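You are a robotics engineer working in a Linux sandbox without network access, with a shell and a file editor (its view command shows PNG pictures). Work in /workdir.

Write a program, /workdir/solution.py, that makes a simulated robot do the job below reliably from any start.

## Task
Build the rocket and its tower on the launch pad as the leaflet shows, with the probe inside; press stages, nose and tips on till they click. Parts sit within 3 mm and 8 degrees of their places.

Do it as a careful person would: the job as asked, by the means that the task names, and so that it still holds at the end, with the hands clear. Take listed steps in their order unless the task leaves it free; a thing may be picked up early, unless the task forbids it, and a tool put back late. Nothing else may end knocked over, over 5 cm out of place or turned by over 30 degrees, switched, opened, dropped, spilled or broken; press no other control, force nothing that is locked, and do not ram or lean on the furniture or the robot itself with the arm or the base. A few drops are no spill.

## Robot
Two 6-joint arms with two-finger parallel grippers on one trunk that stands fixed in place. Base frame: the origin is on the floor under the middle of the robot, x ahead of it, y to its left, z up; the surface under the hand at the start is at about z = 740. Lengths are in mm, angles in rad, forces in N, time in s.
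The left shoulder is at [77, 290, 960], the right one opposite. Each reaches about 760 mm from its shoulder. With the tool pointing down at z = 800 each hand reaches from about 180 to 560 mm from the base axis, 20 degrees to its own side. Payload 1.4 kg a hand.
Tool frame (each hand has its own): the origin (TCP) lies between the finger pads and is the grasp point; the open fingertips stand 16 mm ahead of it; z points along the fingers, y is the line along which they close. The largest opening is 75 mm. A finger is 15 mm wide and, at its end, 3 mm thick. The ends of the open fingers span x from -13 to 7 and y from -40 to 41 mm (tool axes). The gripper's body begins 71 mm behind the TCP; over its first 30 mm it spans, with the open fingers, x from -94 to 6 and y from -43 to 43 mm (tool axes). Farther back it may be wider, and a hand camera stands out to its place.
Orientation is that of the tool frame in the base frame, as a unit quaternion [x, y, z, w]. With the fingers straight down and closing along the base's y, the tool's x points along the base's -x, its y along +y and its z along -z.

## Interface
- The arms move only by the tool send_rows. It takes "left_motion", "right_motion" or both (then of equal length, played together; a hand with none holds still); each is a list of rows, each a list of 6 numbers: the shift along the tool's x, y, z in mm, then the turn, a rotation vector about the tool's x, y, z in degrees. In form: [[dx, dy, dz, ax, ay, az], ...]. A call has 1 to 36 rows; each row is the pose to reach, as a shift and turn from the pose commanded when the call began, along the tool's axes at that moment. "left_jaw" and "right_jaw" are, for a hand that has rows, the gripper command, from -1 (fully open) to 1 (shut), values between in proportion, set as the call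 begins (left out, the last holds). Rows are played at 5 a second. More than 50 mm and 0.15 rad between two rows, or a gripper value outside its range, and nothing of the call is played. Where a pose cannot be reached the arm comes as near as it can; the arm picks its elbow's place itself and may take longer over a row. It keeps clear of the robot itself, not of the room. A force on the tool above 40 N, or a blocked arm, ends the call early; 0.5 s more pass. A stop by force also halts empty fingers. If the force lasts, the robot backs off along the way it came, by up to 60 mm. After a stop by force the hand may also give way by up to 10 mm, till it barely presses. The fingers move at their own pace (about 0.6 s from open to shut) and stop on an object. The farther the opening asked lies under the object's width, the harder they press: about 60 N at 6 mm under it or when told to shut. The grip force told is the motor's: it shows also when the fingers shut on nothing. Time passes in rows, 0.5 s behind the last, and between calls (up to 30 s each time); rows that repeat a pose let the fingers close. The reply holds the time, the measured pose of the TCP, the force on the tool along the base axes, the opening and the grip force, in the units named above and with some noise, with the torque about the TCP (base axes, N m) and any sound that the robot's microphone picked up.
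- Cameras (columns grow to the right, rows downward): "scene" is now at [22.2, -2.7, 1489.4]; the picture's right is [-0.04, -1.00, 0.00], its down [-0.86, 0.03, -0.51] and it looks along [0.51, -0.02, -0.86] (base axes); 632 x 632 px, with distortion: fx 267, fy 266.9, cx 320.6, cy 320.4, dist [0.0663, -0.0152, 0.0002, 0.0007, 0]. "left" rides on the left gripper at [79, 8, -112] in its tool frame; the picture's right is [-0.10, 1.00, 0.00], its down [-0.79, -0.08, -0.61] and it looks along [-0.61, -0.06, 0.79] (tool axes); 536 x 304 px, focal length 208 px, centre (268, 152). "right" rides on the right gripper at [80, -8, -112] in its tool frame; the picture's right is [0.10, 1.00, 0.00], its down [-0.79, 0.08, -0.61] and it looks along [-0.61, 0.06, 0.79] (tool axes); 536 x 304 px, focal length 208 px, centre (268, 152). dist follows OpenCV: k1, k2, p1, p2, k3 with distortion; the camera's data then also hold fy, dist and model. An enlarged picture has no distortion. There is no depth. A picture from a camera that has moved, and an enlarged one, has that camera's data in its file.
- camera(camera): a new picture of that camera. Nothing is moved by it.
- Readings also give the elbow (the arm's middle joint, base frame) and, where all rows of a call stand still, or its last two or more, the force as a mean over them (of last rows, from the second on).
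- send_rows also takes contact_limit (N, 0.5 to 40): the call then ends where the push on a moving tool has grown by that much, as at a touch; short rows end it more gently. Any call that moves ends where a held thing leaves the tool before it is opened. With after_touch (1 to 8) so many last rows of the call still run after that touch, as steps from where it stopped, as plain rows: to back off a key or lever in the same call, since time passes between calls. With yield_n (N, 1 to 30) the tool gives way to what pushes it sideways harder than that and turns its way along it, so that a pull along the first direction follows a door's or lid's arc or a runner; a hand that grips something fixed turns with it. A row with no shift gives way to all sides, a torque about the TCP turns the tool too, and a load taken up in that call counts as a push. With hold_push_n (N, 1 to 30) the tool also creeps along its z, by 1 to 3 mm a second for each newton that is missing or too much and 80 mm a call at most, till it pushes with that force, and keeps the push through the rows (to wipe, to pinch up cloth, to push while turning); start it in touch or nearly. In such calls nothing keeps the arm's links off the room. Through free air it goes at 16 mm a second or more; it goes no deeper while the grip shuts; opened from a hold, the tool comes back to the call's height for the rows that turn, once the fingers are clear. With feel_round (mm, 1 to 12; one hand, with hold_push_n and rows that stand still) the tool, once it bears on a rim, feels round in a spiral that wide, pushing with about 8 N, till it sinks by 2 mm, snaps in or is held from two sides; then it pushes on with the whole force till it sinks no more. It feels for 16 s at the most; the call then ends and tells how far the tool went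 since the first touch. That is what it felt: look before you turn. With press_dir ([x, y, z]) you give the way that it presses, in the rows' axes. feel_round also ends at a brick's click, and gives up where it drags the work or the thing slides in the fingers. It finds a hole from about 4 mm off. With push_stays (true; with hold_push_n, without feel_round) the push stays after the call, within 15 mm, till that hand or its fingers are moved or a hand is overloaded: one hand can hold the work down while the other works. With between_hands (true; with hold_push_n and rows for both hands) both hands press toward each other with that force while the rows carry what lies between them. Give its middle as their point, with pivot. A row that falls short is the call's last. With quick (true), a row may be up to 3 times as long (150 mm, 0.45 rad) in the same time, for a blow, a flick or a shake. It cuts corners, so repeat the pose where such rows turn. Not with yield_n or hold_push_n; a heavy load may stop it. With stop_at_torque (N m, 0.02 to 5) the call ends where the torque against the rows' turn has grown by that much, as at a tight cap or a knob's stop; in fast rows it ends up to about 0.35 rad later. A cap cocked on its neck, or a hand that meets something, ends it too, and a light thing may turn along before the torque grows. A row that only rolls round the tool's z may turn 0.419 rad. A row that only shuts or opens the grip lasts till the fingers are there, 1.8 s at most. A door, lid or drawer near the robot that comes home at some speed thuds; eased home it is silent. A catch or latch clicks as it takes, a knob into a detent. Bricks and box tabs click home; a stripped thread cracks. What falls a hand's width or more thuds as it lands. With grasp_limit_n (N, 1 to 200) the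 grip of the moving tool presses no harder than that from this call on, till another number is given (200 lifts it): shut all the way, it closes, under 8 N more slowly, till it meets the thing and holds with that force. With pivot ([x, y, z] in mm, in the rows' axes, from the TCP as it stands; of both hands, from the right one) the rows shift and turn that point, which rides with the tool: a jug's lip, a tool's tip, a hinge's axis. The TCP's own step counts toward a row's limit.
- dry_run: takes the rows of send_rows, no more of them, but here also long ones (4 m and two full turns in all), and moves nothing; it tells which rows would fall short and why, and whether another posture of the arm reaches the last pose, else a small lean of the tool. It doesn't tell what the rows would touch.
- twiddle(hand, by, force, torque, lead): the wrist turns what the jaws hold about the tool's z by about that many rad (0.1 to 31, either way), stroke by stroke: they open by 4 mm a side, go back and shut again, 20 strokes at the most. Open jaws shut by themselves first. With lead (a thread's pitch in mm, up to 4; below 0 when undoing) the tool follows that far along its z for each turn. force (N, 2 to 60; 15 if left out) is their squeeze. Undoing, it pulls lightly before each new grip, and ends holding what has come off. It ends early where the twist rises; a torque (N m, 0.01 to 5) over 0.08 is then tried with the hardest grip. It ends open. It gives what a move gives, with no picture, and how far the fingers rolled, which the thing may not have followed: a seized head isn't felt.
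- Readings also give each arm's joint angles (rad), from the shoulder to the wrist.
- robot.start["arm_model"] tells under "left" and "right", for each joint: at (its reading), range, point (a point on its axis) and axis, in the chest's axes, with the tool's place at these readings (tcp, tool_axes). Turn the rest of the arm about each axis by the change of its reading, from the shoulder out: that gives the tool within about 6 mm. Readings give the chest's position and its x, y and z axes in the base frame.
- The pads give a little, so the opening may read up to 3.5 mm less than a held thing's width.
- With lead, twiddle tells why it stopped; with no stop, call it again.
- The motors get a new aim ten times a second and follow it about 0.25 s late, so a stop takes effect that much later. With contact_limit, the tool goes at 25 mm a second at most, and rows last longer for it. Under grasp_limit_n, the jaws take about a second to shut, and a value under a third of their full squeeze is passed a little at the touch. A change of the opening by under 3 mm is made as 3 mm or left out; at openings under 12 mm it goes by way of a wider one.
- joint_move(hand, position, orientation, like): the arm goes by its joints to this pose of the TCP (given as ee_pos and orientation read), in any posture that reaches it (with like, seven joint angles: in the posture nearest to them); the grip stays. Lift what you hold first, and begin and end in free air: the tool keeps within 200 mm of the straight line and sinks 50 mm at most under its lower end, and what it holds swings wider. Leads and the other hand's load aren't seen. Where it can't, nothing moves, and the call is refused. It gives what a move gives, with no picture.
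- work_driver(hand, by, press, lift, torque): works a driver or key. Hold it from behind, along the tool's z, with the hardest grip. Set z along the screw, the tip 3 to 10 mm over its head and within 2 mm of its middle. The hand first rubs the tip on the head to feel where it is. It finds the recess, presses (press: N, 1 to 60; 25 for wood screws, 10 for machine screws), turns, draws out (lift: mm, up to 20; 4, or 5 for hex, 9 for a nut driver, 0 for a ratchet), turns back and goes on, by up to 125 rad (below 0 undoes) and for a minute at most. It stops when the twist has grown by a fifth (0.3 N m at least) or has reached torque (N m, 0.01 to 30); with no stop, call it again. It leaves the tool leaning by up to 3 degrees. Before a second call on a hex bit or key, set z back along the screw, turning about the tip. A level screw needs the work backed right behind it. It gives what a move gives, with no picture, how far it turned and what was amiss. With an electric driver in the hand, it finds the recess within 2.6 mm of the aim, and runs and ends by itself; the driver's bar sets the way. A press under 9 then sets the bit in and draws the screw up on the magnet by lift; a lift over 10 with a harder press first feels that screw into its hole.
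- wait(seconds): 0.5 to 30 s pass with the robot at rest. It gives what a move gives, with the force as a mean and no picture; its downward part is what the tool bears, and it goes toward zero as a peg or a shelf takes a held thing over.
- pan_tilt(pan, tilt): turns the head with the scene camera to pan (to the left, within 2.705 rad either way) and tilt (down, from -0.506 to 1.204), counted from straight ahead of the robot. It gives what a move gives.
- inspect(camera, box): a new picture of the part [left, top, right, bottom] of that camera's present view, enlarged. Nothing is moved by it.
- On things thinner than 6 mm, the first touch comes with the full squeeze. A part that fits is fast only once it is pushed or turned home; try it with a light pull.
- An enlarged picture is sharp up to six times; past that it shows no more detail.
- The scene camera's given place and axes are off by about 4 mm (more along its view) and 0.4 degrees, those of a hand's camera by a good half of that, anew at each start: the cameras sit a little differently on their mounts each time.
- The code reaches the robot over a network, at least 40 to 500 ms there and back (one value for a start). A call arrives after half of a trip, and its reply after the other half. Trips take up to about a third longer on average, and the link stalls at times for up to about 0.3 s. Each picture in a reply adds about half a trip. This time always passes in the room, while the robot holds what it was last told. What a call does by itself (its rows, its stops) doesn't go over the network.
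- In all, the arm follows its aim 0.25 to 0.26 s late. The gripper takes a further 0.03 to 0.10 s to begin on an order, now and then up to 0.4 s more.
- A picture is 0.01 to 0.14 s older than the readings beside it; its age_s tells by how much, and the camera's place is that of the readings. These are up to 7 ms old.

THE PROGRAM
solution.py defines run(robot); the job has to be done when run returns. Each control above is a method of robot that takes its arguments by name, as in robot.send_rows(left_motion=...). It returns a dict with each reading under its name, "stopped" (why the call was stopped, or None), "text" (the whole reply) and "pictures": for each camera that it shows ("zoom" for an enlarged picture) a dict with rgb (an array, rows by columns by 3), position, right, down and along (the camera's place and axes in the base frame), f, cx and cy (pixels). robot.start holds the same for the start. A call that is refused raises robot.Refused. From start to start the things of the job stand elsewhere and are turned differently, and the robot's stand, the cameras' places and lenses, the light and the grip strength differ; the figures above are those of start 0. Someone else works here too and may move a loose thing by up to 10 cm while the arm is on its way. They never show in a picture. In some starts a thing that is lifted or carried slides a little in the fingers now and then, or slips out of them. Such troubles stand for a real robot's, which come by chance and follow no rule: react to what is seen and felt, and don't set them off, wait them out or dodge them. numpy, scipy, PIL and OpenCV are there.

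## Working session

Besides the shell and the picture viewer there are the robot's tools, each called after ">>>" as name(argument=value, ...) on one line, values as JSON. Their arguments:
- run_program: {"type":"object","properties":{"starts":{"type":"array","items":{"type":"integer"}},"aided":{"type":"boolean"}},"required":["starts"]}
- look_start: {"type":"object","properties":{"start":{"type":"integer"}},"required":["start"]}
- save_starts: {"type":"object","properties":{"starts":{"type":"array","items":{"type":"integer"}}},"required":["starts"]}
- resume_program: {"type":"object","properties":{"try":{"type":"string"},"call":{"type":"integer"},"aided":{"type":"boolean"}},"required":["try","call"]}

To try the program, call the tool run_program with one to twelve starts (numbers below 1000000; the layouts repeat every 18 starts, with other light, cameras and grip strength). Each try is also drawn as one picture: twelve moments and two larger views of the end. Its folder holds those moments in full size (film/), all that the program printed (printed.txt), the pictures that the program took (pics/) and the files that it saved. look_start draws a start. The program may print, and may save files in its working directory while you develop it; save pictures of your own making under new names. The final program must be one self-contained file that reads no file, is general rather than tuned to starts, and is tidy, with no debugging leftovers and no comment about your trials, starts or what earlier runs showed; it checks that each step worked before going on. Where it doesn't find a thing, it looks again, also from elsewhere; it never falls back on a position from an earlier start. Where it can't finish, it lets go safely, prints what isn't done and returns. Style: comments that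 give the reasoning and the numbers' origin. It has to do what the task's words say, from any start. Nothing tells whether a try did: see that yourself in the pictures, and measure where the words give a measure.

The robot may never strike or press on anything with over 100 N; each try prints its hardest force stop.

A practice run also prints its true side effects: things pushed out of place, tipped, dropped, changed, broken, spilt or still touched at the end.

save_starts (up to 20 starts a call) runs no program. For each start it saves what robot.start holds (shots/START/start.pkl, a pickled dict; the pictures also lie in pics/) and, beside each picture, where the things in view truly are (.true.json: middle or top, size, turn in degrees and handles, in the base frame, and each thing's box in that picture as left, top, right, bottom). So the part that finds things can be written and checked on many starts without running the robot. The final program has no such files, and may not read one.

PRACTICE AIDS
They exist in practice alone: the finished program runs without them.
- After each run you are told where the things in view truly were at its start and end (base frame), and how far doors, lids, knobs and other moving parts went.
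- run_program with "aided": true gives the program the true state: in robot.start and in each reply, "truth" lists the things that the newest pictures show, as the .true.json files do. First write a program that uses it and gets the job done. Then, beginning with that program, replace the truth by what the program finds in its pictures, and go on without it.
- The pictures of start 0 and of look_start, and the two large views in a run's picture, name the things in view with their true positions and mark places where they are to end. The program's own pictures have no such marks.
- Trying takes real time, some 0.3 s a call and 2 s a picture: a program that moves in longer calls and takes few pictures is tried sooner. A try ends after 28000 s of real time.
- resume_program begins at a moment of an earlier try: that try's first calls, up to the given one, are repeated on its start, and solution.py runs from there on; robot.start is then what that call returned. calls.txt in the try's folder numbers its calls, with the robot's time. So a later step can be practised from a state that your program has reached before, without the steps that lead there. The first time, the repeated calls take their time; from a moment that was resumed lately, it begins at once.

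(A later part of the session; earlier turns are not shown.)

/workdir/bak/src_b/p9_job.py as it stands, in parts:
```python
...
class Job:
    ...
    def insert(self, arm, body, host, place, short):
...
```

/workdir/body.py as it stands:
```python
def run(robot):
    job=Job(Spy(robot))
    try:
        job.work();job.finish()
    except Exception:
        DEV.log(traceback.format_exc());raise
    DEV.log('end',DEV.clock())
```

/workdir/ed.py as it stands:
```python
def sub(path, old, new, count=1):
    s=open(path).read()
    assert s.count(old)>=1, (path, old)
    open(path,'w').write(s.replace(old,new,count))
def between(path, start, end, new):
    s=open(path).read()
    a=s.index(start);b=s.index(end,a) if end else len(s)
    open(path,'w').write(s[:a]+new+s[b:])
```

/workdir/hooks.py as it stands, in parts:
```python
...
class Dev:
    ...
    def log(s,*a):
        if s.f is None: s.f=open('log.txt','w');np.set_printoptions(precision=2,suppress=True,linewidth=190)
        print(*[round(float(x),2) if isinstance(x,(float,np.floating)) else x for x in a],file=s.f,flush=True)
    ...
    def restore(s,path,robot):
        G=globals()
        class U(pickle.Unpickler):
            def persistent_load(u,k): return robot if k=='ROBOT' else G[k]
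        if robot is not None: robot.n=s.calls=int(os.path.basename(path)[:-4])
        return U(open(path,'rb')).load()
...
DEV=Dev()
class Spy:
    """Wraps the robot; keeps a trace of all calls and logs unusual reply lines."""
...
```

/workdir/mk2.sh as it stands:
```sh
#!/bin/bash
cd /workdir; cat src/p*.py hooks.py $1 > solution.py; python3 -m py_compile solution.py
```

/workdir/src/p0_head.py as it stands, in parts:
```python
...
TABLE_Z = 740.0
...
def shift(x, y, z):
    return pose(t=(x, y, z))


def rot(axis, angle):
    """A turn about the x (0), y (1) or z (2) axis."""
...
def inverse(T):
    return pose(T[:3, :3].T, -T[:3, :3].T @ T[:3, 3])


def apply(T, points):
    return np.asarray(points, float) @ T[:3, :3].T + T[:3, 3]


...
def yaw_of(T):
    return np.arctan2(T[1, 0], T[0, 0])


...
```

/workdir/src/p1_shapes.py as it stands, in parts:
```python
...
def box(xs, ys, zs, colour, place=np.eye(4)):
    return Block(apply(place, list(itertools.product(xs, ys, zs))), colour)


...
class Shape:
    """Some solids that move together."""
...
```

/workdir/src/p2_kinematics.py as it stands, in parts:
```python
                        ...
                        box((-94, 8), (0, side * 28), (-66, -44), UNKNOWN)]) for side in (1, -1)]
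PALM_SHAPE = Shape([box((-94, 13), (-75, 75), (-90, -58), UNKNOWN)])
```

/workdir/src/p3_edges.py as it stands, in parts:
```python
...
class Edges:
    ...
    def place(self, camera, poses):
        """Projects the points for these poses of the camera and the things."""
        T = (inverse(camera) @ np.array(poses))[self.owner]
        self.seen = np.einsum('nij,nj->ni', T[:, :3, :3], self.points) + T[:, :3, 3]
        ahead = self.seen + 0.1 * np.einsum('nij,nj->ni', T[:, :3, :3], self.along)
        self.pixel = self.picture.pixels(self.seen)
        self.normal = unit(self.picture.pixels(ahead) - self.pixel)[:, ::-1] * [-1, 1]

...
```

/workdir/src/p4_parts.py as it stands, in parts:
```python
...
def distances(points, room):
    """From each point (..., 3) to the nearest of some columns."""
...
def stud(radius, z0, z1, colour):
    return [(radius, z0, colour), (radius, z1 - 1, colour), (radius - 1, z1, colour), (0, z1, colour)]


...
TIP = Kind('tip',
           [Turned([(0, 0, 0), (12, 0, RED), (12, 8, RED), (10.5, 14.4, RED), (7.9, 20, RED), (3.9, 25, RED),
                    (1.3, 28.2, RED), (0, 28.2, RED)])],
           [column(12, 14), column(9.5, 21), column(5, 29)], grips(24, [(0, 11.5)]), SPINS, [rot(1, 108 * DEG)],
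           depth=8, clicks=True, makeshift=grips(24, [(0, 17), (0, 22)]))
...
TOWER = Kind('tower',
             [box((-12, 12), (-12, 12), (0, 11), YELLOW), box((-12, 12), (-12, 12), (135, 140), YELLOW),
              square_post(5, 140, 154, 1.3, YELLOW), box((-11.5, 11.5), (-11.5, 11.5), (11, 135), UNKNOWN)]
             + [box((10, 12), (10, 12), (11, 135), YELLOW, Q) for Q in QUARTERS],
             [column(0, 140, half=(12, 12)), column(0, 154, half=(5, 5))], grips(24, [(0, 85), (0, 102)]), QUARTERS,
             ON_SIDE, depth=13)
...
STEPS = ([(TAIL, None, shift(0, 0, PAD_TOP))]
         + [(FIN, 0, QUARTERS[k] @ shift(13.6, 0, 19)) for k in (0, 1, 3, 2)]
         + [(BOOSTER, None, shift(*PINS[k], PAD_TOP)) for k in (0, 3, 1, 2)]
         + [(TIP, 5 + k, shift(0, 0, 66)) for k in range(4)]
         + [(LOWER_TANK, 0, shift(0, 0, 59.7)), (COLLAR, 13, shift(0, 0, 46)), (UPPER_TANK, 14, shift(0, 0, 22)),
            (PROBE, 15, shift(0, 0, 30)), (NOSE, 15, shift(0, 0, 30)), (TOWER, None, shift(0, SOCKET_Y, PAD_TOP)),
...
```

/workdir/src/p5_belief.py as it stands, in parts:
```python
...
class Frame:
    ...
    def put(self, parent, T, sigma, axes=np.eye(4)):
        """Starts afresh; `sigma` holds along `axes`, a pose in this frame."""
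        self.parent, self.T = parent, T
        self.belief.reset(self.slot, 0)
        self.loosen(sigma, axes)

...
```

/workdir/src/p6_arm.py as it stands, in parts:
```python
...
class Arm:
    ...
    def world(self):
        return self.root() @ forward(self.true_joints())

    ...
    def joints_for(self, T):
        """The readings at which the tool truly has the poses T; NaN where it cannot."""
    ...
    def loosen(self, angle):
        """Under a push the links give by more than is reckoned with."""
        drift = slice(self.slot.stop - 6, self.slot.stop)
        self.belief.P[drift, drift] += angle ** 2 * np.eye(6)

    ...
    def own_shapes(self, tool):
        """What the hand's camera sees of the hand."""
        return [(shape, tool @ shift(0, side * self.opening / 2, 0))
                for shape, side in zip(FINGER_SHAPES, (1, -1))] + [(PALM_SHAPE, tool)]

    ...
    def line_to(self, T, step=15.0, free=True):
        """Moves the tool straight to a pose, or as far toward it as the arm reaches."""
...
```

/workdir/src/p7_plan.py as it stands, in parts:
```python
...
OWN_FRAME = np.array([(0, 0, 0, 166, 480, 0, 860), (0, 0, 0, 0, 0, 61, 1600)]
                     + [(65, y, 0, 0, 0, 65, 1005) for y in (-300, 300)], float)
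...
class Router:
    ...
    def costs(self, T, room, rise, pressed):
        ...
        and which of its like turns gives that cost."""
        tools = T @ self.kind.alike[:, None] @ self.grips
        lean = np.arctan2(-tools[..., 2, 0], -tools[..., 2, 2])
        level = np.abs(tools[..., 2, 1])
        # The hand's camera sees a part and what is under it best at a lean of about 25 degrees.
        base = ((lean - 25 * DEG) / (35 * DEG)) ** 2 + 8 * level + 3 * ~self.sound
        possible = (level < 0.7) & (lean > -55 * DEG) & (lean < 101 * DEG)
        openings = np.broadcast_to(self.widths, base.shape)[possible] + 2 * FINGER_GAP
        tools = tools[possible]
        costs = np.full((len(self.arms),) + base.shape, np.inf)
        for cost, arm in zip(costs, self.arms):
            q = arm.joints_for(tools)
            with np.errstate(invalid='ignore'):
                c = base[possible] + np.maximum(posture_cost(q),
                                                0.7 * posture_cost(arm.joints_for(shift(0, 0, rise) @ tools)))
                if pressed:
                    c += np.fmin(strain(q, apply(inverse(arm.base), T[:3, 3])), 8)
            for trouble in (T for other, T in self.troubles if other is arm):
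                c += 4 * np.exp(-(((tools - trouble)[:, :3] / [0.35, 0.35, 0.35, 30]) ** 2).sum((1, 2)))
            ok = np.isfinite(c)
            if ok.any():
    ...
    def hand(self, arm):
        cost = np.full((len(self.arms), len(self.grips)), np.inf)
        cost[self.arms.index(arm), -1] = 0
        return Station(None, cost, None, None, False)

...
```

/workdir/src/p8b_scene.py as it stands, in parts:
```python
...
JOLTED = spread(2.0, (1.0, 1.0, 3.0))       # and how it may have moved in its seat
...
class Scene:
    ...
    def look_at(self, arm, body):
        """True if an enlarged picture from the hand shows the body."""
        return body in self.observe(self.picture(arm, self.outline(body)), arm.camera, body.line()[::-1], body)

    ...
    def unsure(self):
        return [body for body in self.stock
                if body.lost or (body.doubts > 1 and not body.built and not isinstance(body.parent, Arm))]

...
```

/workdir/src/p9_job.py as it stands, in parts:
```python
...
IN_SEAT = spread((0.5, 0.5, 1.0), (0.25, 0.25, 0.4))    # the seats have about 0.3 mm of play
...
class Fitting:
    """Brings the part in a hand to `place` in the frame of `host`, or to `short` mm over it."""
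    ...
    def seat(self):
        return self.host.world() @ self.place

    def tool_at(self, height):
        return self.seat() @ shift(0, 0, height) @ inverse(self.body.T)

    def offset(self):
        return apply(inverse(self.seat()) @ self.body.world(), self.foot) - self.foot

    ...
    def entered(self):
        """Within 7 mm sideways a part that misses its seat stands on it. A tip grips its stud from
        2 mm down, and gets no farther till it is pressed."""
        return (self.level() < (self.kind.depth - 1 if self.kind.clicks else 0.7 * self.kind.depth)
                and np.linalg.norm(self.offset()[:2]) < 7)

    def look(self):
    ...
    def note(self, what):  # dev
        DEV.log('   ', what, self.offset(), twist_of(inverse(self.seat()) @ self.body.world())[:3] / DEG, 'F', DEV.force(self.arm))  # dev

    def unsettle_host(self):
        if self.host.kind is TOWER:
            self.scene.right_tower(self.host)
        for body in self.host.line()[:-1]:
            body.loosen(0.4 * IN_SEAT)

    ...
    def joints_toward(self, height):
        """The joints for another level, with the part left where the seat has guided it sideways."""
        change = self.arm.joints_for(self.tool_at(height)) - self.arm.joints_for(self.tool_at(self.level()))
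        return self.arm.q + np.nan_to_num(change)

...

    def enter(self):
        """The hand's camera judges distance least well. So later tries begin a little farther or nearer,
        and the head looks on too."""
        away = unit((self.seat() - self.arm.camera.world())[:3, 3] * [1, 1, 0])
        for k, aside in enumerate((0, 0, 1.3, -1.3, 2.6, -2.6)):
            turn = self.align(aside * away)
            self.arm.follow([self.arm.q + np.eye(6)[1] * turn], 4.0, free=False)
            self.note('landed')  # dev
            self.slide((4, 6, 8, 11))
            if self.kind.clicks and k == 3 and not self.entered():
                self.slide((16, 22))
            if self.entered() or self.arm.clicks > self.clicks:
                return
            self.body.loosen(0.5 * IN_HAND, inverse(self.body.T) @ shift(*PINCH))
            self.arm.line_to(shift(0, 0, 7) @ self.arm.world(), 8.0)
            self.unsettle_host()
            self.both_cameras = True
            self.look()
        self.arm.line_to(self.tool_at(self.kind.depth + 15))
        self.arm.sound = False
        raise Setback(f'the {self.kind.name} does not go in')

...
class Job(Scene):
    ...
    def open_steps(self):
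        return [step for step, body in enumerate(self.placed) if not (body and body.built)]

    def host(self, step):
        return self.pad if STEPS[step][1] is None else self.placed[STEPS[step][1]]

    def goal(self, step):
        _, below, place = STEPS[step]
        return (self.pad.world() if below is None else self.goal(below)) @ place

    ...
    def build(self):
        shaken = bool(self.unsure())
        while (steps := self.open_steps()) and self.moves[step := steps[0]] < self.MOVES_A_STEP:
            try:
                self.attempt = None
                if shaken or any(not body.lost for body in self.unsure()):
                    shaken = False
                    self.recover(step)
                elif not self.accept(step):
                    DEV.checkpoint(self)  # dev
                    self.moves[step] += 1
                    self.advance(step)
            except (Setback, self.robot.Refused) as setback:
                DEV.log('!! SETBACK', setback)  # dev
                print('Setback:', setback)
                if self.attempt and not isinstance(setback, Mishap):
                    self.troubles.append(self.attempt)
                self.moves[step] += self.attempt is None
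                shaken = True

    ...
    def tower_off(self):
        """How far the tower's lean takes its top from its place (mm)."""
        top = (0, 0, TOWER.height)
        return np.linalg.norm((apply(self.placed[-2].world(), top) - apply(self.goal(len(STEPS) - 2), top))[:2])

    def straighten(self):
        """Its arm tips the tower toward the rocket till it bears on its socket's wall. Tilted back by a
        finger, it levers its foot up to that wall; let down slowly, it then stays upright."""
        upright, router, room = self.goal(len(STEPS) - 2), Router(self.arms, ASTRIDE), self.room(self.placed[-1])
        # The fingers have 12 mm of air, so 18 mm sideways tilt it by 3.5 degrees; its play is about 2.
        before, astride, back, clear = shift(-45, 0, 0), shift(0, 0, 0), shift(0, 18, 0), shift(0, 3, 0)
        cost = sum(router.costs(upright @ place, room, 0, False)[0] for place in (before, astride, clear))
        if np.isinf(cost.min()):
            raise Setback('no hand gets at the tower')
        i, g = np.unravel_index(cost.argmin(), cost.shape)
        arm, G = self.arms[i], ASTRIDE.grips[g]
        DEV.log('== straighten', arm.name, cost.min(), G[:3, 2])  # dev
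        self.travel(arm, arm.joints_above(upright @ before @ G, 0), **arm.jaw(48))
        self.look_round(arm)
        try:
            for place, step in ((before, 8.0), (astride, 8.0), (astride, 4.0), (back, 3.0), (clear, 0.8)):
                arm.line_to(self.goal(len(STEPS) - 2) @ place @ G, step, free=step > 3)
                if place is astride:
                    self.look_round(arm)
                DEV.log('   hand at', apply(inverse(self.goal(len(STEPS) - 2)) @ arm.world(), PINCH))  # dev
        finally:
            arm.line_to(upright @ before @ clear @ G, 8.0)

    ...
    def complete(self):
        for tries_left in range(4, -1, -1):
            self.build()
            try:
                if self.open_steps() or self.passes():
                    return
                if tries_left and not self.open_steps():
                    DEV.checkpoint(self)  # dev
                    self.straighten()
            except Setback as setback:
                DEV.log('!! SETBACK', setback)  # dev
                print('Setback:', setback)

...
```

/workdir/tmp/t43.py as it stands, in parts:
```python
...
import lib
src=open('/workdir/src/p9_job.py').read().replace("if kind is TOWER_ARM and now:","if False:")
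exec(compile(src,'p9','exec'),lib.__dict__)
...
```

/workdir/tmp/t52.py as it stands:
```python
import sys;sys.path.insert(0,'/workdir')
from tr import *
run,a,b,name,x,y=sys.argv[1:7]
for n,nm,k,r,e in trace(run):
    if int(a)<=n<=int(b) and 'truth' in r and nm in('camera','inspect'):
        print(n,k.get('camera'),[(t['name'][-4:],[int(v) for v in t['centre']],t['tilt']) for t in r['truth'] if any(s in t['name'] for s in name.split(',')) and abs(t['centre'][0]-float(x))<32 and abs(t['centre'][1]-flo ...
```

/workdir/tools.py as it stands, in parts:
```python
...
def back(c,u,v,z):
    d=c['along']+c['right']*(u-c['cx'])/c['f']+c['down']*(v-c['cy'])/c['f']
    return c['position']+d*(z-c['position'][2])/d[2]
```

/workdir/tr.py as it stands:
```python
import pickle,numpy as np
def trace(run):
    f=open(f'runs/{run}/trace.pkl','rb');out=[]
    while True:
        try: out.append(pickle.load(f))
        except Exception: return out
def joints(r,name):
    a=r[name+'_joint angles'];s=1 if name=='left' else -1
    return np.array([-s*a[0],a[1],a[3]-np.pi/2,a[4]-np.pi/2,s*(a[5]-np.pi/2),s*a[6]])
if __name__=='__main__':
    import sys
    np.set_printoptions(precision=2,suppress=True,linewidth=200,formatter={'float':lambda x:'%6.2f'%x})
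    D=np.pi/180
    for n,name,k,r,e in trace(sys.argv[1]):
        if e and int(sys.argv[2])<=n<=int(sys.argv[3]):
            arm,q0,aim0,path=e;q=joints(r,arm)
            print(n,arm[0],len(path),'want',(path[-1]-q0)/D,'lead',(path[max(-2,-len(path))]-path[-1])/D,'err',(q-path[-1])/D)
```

```bash
cd /workdir; cat > tmp/e.py <<'E'
import sys;sys.path.insert(0,'/workdir')
from ed import *
P2,P4,P6,P7,P8,P9=['src/'+n+'.py' for n in 'p2_kinematics p4_parts p6_arm p7_plan p8b_scene p9_job'.split()]
sub(P9,'''        """Within 7 mm sideways a part that misses its seat stands on it. A tip grips its stud from
        2 mm down, and gets no farther till it is pressed."""
        return (self.level() < (self.kind.depth - 1 if self.kind.clicks else 0.7 * self.kind.depth)
                and np.linalg.norm(self.offset()[:2]) < 7)
''','''        """Within 7 mm sideways a part that misses its seat stands on it, within 15 mm one that goes on a stud.
        A tip grips its stud from 2 mm down, and gets no farther till it is pressed."""
        level, aside = (self.kind.depth - 1, 15) if self.kind.clicks else (0.7 * self.kind.depth, 7)
        return self.level() < level and np.linalg.norm(self.offset()[:2]) < aside
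''')
sub(P9,'''        """The joints for another level, with the part left where the seat has guided it sideways."""
        change = self.arm.joints_for(self.tool_at(height)) - self.arm.joints_for(self.tool_at(self.level()))
''','''        """The joints for another level, with the part left where the seat has guided it sideways. But a
        booster leans away under a push, so a tip is kept over its place."""
        now = self.arm.world() if self.kind is TIP else self.tool_at(self.level())
        change = self.arm.joints_for(self.tool_at(height)) - self.arm.joints_for(now)
''')
sub(P9,'''            if self.kind.clicks and k == 3 and not self.entered():''','''            if self.kind.clicks and (k == 3 or self.kind is TIP) and not self.entered():''')
sub(P9,'''            self.arm.line_to(shift(0, 0, 7) @ self.arm.world(), 8.0)
            self.unsettle_host()
''','''            self.arm.line_to(shift(0, 0, 7) @ self.arm.world(), 8.0)
            if self.kind is TIP and self.lifts_host():
                return
            self.unsettle_host()
''')
sub(P9,'''    def enter(self):''','''    def lifts_host(self):
        """A tip that has gripped its stud after all takes the booster up with it. That is then put back."""
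        seated = self.host.T
        self.host.loosen(JOLTED)
        self.scene.look_at(self.arm, self.host)
        lifted = self.host.T[2, 3] > seated[2, 3] + 3
        DEV.log('    lifts host', lifted, self.host.T[:3, 3] - seated[:3, 3])  # dev
        self.host.put(self.host.parent, seated, IN_SEAT)
        if lifted:
            self.arm.line_to(self.tool_at(self.kind.depth - 4), 4.0, free=False)
        return lifted

    def enter(self):''')
sub(P2,'''PALM_SHAPE = Shape(''','''CROSSBAR_SHAPE = Shape([box((-155, 155), (-470, 470), (TABLE_Z, 865), UNKNOWN)])     # the robot's own, in the base frame
PALM_SHAPE = Shape(''')
sub(P6,'''        """What the hand's camera sees of the hand."""''','''        """What the hand's camera sees of the robot."""''')
sub(P6,'''+ [(PALM_SHAPE, tool)]''','''+ [(PALM_SHAPE, tool), (CROSSBAR_SHAPE, np.eye(4))]''')
sub(P7,'''        tools = tools[possible]
''','''        tools = tools[possible]
        # The crossbar hides a part that lies close under it from a camera behind the fingers.
        sight = tools[:, None, :3] @ np.array([(60, 0, -84, 1), (40, 0, -56, 1)])[..., None]
        base[possible] += 3 * np.exp(-distances(sight[..., 0], OWN_FRAME[:1]).min(1) / 6)
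''')
sub(P9,'''        """How far the tower's lean takes its top from its place (mm)."""
        top = (0, 0, TOWER.height)
        return np.linalg.norm((apply(self.placed[-2].world(), top) - apply(self.goal(len(STEPS) - 2), top))[:2])
''','''        """How far the tower's lean takes its top from its place (mm). Along its view the head sees that
        so poorly that it counts half."""
        top = (0, 0, TOWER.height)
        return np.linalg.norm((apply(self.placed[-2].world(), top) - apply(self.goal(len(STEPS) - 2), top)) * [0.5, 1, 0])
''')
sub(P9,'def straighten(self):','def straighten(self, push):')
sub(P9,'''        # The fingers have 12 mm of air, so 18 mm sideways tilt it by 3.5 degrees; its play is about 2.
''','')
sub(P9,'shift(0, 18, 0), shift(0, 3, 0)','shift(0, 12 + push, 0), shift(0, 3, 0)')
sub(P9,'''        for tries_left in range(4, -1, -1):''','''        # A push of 6.5 mm tilts the tower by 3.8 degrees; its play is about 2.
        for push in (6.5, 8, 9, 9, None):''')
sub(P9,'if tries_left and not self.open_steps():','if push and not self.open_steps():')
sub(P9,'self.straighten()','self.straighten(push)')
E
python3 tmp/e.py; sed -n 42,58p src/p3_edges.py; cat > tmp/body_x.py <<'E'
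def run(robot):
    job=DEV.restore('/workdir/runs/036_start65/ck/460.pkl',Spy(robot))
    real=Fitting.entered;count=[0]
    def fake(self):
        count[0]+=1
        return real(self) and count[0] not in (2,3)
    Fitting.entered=fake
    slide=Fitting.slide
    Fitting.slide=lambda self,forces: None if forces==(16,22) else slide(self,forces)
    steps=job.open_steps
    job.open_steps=lambda:[s for s in steps() if s<13] and steps()
    DEV.checkpoint=lambda job:None
    job.build()
E
./mk2.sh tmp/body_x.py; ls runs/036_start65/ck | sort -n | tr '\n' ' '; OMP_NUM_THREADS=1 timeout 900 python3 t39.py 4 7 1 | cut -c1-400
```

```text
def cast(things, eye, rays):
    """Follows rays (base frame) into a list of (shape, pose). Gives the distance, the index of
    the thing met (-1 for none), its colour's name and the colour to be expected in a picture."""
    with np.errstate(divide='ignore'):
        depth = np.where(rays[:, 2] < -0.02, (TABLE_Z - eye[2]) / rays[:, 2], np.inf)
    colour = np.where(np.isfinite(depth), WOOD, UNKNOWN)
    which, upward = np.full(len(rays), -1), np.ones(len(rays))
    for i, (shape, T) in enumerate(things):
        to_centre = apply(T, shape.centre) - eye
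        near = np.flatnonzero(to_centre @ to_centre - np.maximum(rays @ to_centre, 0) ** 2 < shape.radius ** 2)
        if len(near):
            t, normal, c = shape.hit(apply(inverse(T), eye), rays[near] @ T[:3, :3])
            first = t < depth[near]
            k = near[first]
            depth[k], which[k], colour[k], upward[k] = t[first], i, c[first], normal[first] @ T[2, :3]
    return depth, which, colour, WALLS[colour] + (TOPS - WALLS)[colour] * upward[:, None]

27.pkl 37.pkl 88.pkl 97.pkl 101.pkl 110.pkl 151.pkl 160.pkl 190.pkl 204.pkl 237.pkl 249.pkl 259.pkl 273.pkl 318.pkl 328.pkl 346.pkl 356.pkl 374.pkl 383.pkl 410.pkl 425.pkl 449.pkl 460.pkl 596.pkl 664.pkl 727.pkl 786.pkl 4 18s 4:boosr 7R23>23@389,-380; 4:finn 9R0>0@269,-560; 17:nosee 9L-15>90
7 24s 17:nosee 15L52>-52
1 26s 1:finn 8L0>0@329,19; 4:finn 9R0>0@329,19; 17:nosee 19L53>53@362,-253; 17:nosee 8R-22>83
```

>>> resume_program(try="036_start65", call=460, aided=true)

```text
start 65: the program ran to its end; ended at 1095 s after 146 calls; force stops 0; side effects: none; picture: runs/037_start65/film.png
truly, at the start (base frame, mm): rocket tail middle [341.0, 137.0, 774.0], turned -121.0 degrees; rocket fin middle [361.0, -20.0, 766.0], turned 14.0 degrees; rocket fin middle [370.0, -55.0, 766.0], turned 14.0 degrees; rocket fin middle [379.0, -90.0, 766.0], turned 14.0 degrees; rocket fin middle [388.0, -125.0, 766.0], turned 14.0 degrees; space probe middle [626.0, 148.0, 755.0], turned 153.0 degrees; side booster middle [471.0, -394.0, 777.0], turned -119.0 degrees; side booster middle [359.0, -316.0, 777.0], turned -101.0 degrees; side booster middle [679.0, 21.0, 777.0], turned 73.0 degrees; side booster middle [550.0, -323.0, 777.0], turned 125.0 degrees; launch tower middle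 [656.0, 204.0, 817.0], turned -111.0 degrees; tower arm middle [632.0, -181.0, 746.0], turned -66.0 degrees; lower tank middle [521.0, 370.0, 767.0], turned 17.0 degrees; tapered collar middle [464.0, 137.0, 755.0], turned -81.0 degrees; upper tank middle [462.0, 282.0, 759.0], turned -66.0 degrees; nose cone middle [651.0, 301.0, 758.0], turned -35.0 degrees
truly, at the end (base frame, mm): rocket tail middle [561.0, -19.0, 787.0], turned -180.0 degrees; rocket fin middle [561.0, 17.0, 791.0], turned 90.0 degrees; rocket fin middle [597.0, -20.0, 791.0], turned 0.0 degrees; rocket fin middle [560.0, -56.0, 791.0], turned -90.0 degrees; rocket fin middle [524.0, -19.0, 791.0], turned -180.0 degrees; space probe middle [626.0, 148.0, 755.0], turned 153.0 degrees; side booster middle [594.0, -52.0, 790.0], turned -141.0 degrees; side booster middle [527.0, 14.0, 790.0], turned -44.0 degrees; side booster middle [527.0, -52.0, 790.0], turned 122.0 degrees; side booster middle [593.0, 14.0, 790.0], turned -174.0 degrees; launch tower middle [656.0, 204.0, 817.0], turned -111.0 degrees; tower arm middle [632.0, -181.0, 746.0], turned -66.0 degrees; lower tank middle [521.0, 370.0, 767.0], turned 17.0 degrees; tapered collar middle [464.0, 137.0, 755.0], turned -81.0 degrees; upper tank middle [462.0, 282.0, 759.0], turned -66.0 degrees; nose cone middle [651.0, 301.0, 758.0], turned -35.0 degrees
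```

```bash
cd /workdir; grep -E "==|land|slid|press|lifts|!!|left \[" runs/037_start65/log.txt | cut -c1-130; python3 tmp/t52.py 037_start65 460 492 booster 593 14
```

```text
== step 9 deliver tip left cost 3.77 lean 37 at [589.   7. 841.] seat short 0 t 583 call 460
    landed [0.16 0.6  5.97] [0.25 0.13 0.66] F [0.8, -0.8, 1.0]
    slide 4 [ 1.25 -0.69  5.01] [-0.12 -0.37  0.5 ] F [0.1, -0.5, 4.0]
    slide 6 [1.02 0.13 4.53] [-0.13 -0.37  0.55] F [0.2, -0.7, 6.6]
    slide 8 [ 2.19 -0.21  4.1 ] [-0.21 -0.64  0.54] F [-1.6, 0.7, 9.3]
    slide 11 [ 1.48 -0.23  3.35] [-0.09 -0.71  0.45] F [-1.1, 1.2, 12.0]
    slid [ 3.8  -1.92  5.21] [-0.65 -1.19  0.5 ] F [3.2, -1.5, 3.0]
    lifts host True [ 0.26 -1.17  9.92]
    press 12 [1.94 0.02 3.27] [ 0.07 -0.93 -0.15] F [-6.3, 2.9, 12.2]
    press 16 [2.98 0.72 1.3 ] [ 0.14 -0.81 -0.  ] F [-7.3, 3.7, 17.9]
    !! stopped in row 7 (left hand): the arm was blocked; the commanded pose is now the measured one
    press 20 [ 7.81 -3.28  4.05] [-0.86 -1.95  0.02] F [3.8, -2.2, 2.5]
    !! stopped in row 24 (left hand): the arm was blocked; the commanded pose is now the measured one
    !! heard: snap
    !! stopped in row 4 (left hand): the arm was blocked; the commanded pose is now the measured one
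    press 24 [ 7.77 -4.34 -0.23] [-0.76 -1.52  0.05] F [3.5, -1.8, 3.6]
    left [-0.06 -0.1  -0.29] [ 0.13  0.01 -0.04] F [6.4, -3.4, -0.3]
== step 10 pick tip right cost 3.29 lean 30 at [ 508. -197.  761.] seat short 0 t 690 call 490
== step 10 deliver tip right cost 2.83 lean 31 at [588. -64. 840.] seat short 0 t 705 call 501
    landed [ 0.17 -0.2   7.13] [-0.21  0.28  0.58] F [0.1, 1.1, 1.1]
    slide 4 [3.11 1.82 4.77] [ 0.08 -0.51  0.54] F [1.4, 0.6, 5.9]
    slide 4 [3.11 1.82 4.52] [ 0.18 -0.67  0.51] F [3.0, 1.8, 6.8]
    slide 6 [3.15 1.23 3.33] [ 0.23 -0.66  0.49] F [0.2, -0.3, 9.0]
    slide 8 [3.12 1.56 2.22] [ 0.32 -0.68  0.45] F [2.2, 1.0, 11.2]
    slide 11 [2.27 1.68 0.87] [ 0.32 -0.54  0.5 ] F [-2.7, -1.6, 12.6]
    slid [3.77 1.58 5.63] [ 0.4  -1.25  0.46] F [0.4, 1.0, 3.6]
    press 12 [1.97 2.1  0.55] [ 0.38 -0.66  0.49] F [-3.0, -2.0, 11.8]
    press 16 [ 0.59  0.14 -2.56] [ 0.21 -0.1   0.38] F [-3.3, -0.7, 15.4]
    press 20 [-1.78  1.96 -5.7 ] [0.08 0.27 0.56] F [-2.1, -1.0, 20.6]
    press 24 [-2.77 -0.42 -8.99] [-0.05  0.77  0.5 ] F [-3.1, -0.7, 22.9]
    !! stopped in row 5 (right hand): the arm was blocked; the commanded pose is now the measured one
    press 28 [1.71 0.14 3.32] [ 0.12 -0.77  0.43] F [2.5, 2.0, 1.9]
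    !! heard: snap
    !! stopped in row 3 (right hand): the arm was blocked; the commanded pose is now the measured one
    press 33 [ 2.17 -0.21 -1.35] [ 0.15 -0.95  0.34] F [2.1, 1.4, 2.8]
    left [ 0.22 -0.04  0.35] [ 0.11 -0.08 -0.03] F [1.0, 1.1, 1.2]
== step 11 pick tip right cost 3.0 lean 30 at [ 570. -140.  761.] seat short 0 t 827 call 537
== step 11 deliver tip right cost 2.2 lean 30 at [524.   4. 840.] seat short 0 t 836 call 545
    landed [-0.26  0.46  7.7 ] [ 0.58  0.3  -2.35] F [0.8, 0.1, 0.9]
    slide 4 [0.08 0.46 4.46] [ 0.09  0.07 -0.9 ] F [0.9, 1.5, 4.9]
    slide 4 [0.49 1.52 4.17] [ 0.13 -0.1  -0.64] F [1.2, 2.0, 5.7]
    slide 6 [1.57 1.42 3.24] [ 0.19 -0.34 -0.42] F [0.9, 0.6, 8.0]
    slide 8 [1.04 2.04 2.27] [ 0.21 -0.42 -0.12] F [1.6, 1.5, 11.3]
    slide 11 [ 0.67  0.24 -0.37] [ 0.15 -0.05 -0.13] F [-1.4, -0.9, 12.3]
    slid [1.61 0.45 4.34] [-0.02 -0.69 -0.06] F [-0.3, 0.1, 2.5]
    press 12 [-0.27  1.46 -0.25] [ 0.03 -0.15  0.1 ] F [-0.8, 0.6, 13.4]
    press 16 [-0.38  0.79 -2.69] [0.06 0.07 0.05] F [-0.7, 0.4, 16.5]
    !! heard: snap
    press 20 [-1.82  0.43 -8.44] [-0.03  0.31  0.14] F [-3.8, -2.6, 18.5]
    left [0.1  0.18 0.44] [ 0.05 -0.13  0.05] F [-0.9, 0.2, -0.5]
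== step 12 pick tip right cost 2.34 lean 23 at [ 351. -386.  761.] seat short 0 t 933 call 571
    slid tip 0.44 0.92 [-0.46 -0.13  0.06  0.09 -2.62 -0.88]
== step 12 deliver tip right cost 1.5 lean 23 at [521. -63. 841.] seat short 0 t 944 call 581
    landed [ 0.3  -0.5   7.83] [ 0.78  0.16 -8.38] F [-0.3, -0.5, 1.0]
    slide 4 [ 0.32 -0.53  4.19] [-0.11  0.13 -1.07] F [2.4, 0.9, 6.6]
    slide 4 [0.02 0.23 4.12] [-0.12  0.11 -0.83] F [0.5, 1.7, 6.6]
    slide 6 [0.49 0.44 3.47] [-0.05 -0.01 -0.52] F [2.1, 1.7, 9.9]
    slide 8 [-0.04  0.19  1.5 ] [-0.04  0.13 -0.42] F [0.7, 1.1, 10.0]
    slide 8 [0.01 0.42 1.53] [-0.05  0.09 -0.4 ] F [2.2, 1.2, 10.2]
    slide 11 [-0.1   0.12 -0.18] [ 0.03  0.05 -0.42] F [0.3, 0.3, 13.5]
    slid [0.76 0.18 3.6 ] [ 0.05 -0.31 -0.41] F [-3.0, -0.3, 2.8]
    press 12 [-0.27  1.   -0.26] [ 0.13  0.04 -0.34] F [-1.6, -0.5, 12.7]
    !! heard: snap
    press 16 [-1.41  1.47 -5.41] [ 0.07  0.22 -0.28] F [-1.9, -1.2, 15.8]
    left [0.04 0.46 0.59] [-0.11 -0.15 -0.05] F [-1.2, -1.1, -0.3]
462 left [('ster', [593, 14, 790], 0)]
463 left [('ster', [593, 14, 790], 0)]
465 left [('ster', [593, 14, 790], 0)]
467 left [('ster', [593, 14, 790], 0)]
474 left [('ster', [594, 14, 790], 2)]
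476 left [('ster', [594, 14, 800], 1)]
490 left [('ster', [593, 14, 790], 0)]
```

```bash
cd /workdir; cat > tmp/e.py <<'E'
import sys;sys.path.insert(0,'/workdir')
from ed import *
P9='src/p9_job.py'
sub(P9,'''            self.note('landed')  # dev
''','''            self.note('landed')  # dev
            if self.kind.round:
                self.place = self.place @ rot(2, yaw_of(inverse(self.seat()) @ self.body.world()))
''')
sub(P9,'''                    shaken = False
''','''                    shaken = False
                    DEV.log('== recover', [b.kind.name for b in self.unsure()])  # dev
''')
E
python3 tmp/e.py; ./mk2.sh body.py; cp -r src bak/src_i; n=$(grep -n "tip has slipped" runs/036_start54/log.txt | head -1 | cut -d: -f1); sed -n $((n-8)),$((n+16))p runs/036_start54/log.txt | grep -v "pic " | cut -c1-170
```

```text
  gripped 22.5 after 1 [ 0.08  0.68 -0.23 -1.   -0.74 -0.83]
  lifted True [ 0.14  0.21 -0.06  0.33 -0.14 -0.14] 22.5
== step 11 deliver tip right cost 1.2 lean 23 at [473. -41. 840.] seat short 0 t 1082 call 561
    travel 44 [ 47  86 126 166 174 174 174 174 174 174 174 174 171 149 128 108  91  79  71  71  64  43]
    !! heard: thud
    !! stopped in row 6 (right hand): the held thing left the tool; the commanded pose is now the measured one
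!! SETBACK the tip has slipped out
!! SETBACK the tip is not in the hand
  found tip [ 550.94 -272.53  740.  ] 1.0 was -
== step 11 pick tip right cost 1.75 lean 22 at [ 548. -272.  761.] seat short 0 t 1089 call 566
    travel 25 [174 174 174 174 174 171 151 131 112  93  76  59  22]
  gripped 22.3 after 2 [-0.7  -0.36 -0.05  0.81 -0.27 -1.04]
  lifted True [ 0.47  0.01 -0.19 -0.04 -0.15 -0.02] 22.3
== step 11 deliver tip right cost 1.22 lean 22 at [471. -42. 840.] seat short 0 t 1097 call 575
    travel 20 [ 48  88 123 133  96  63  44  46  58  43]
```

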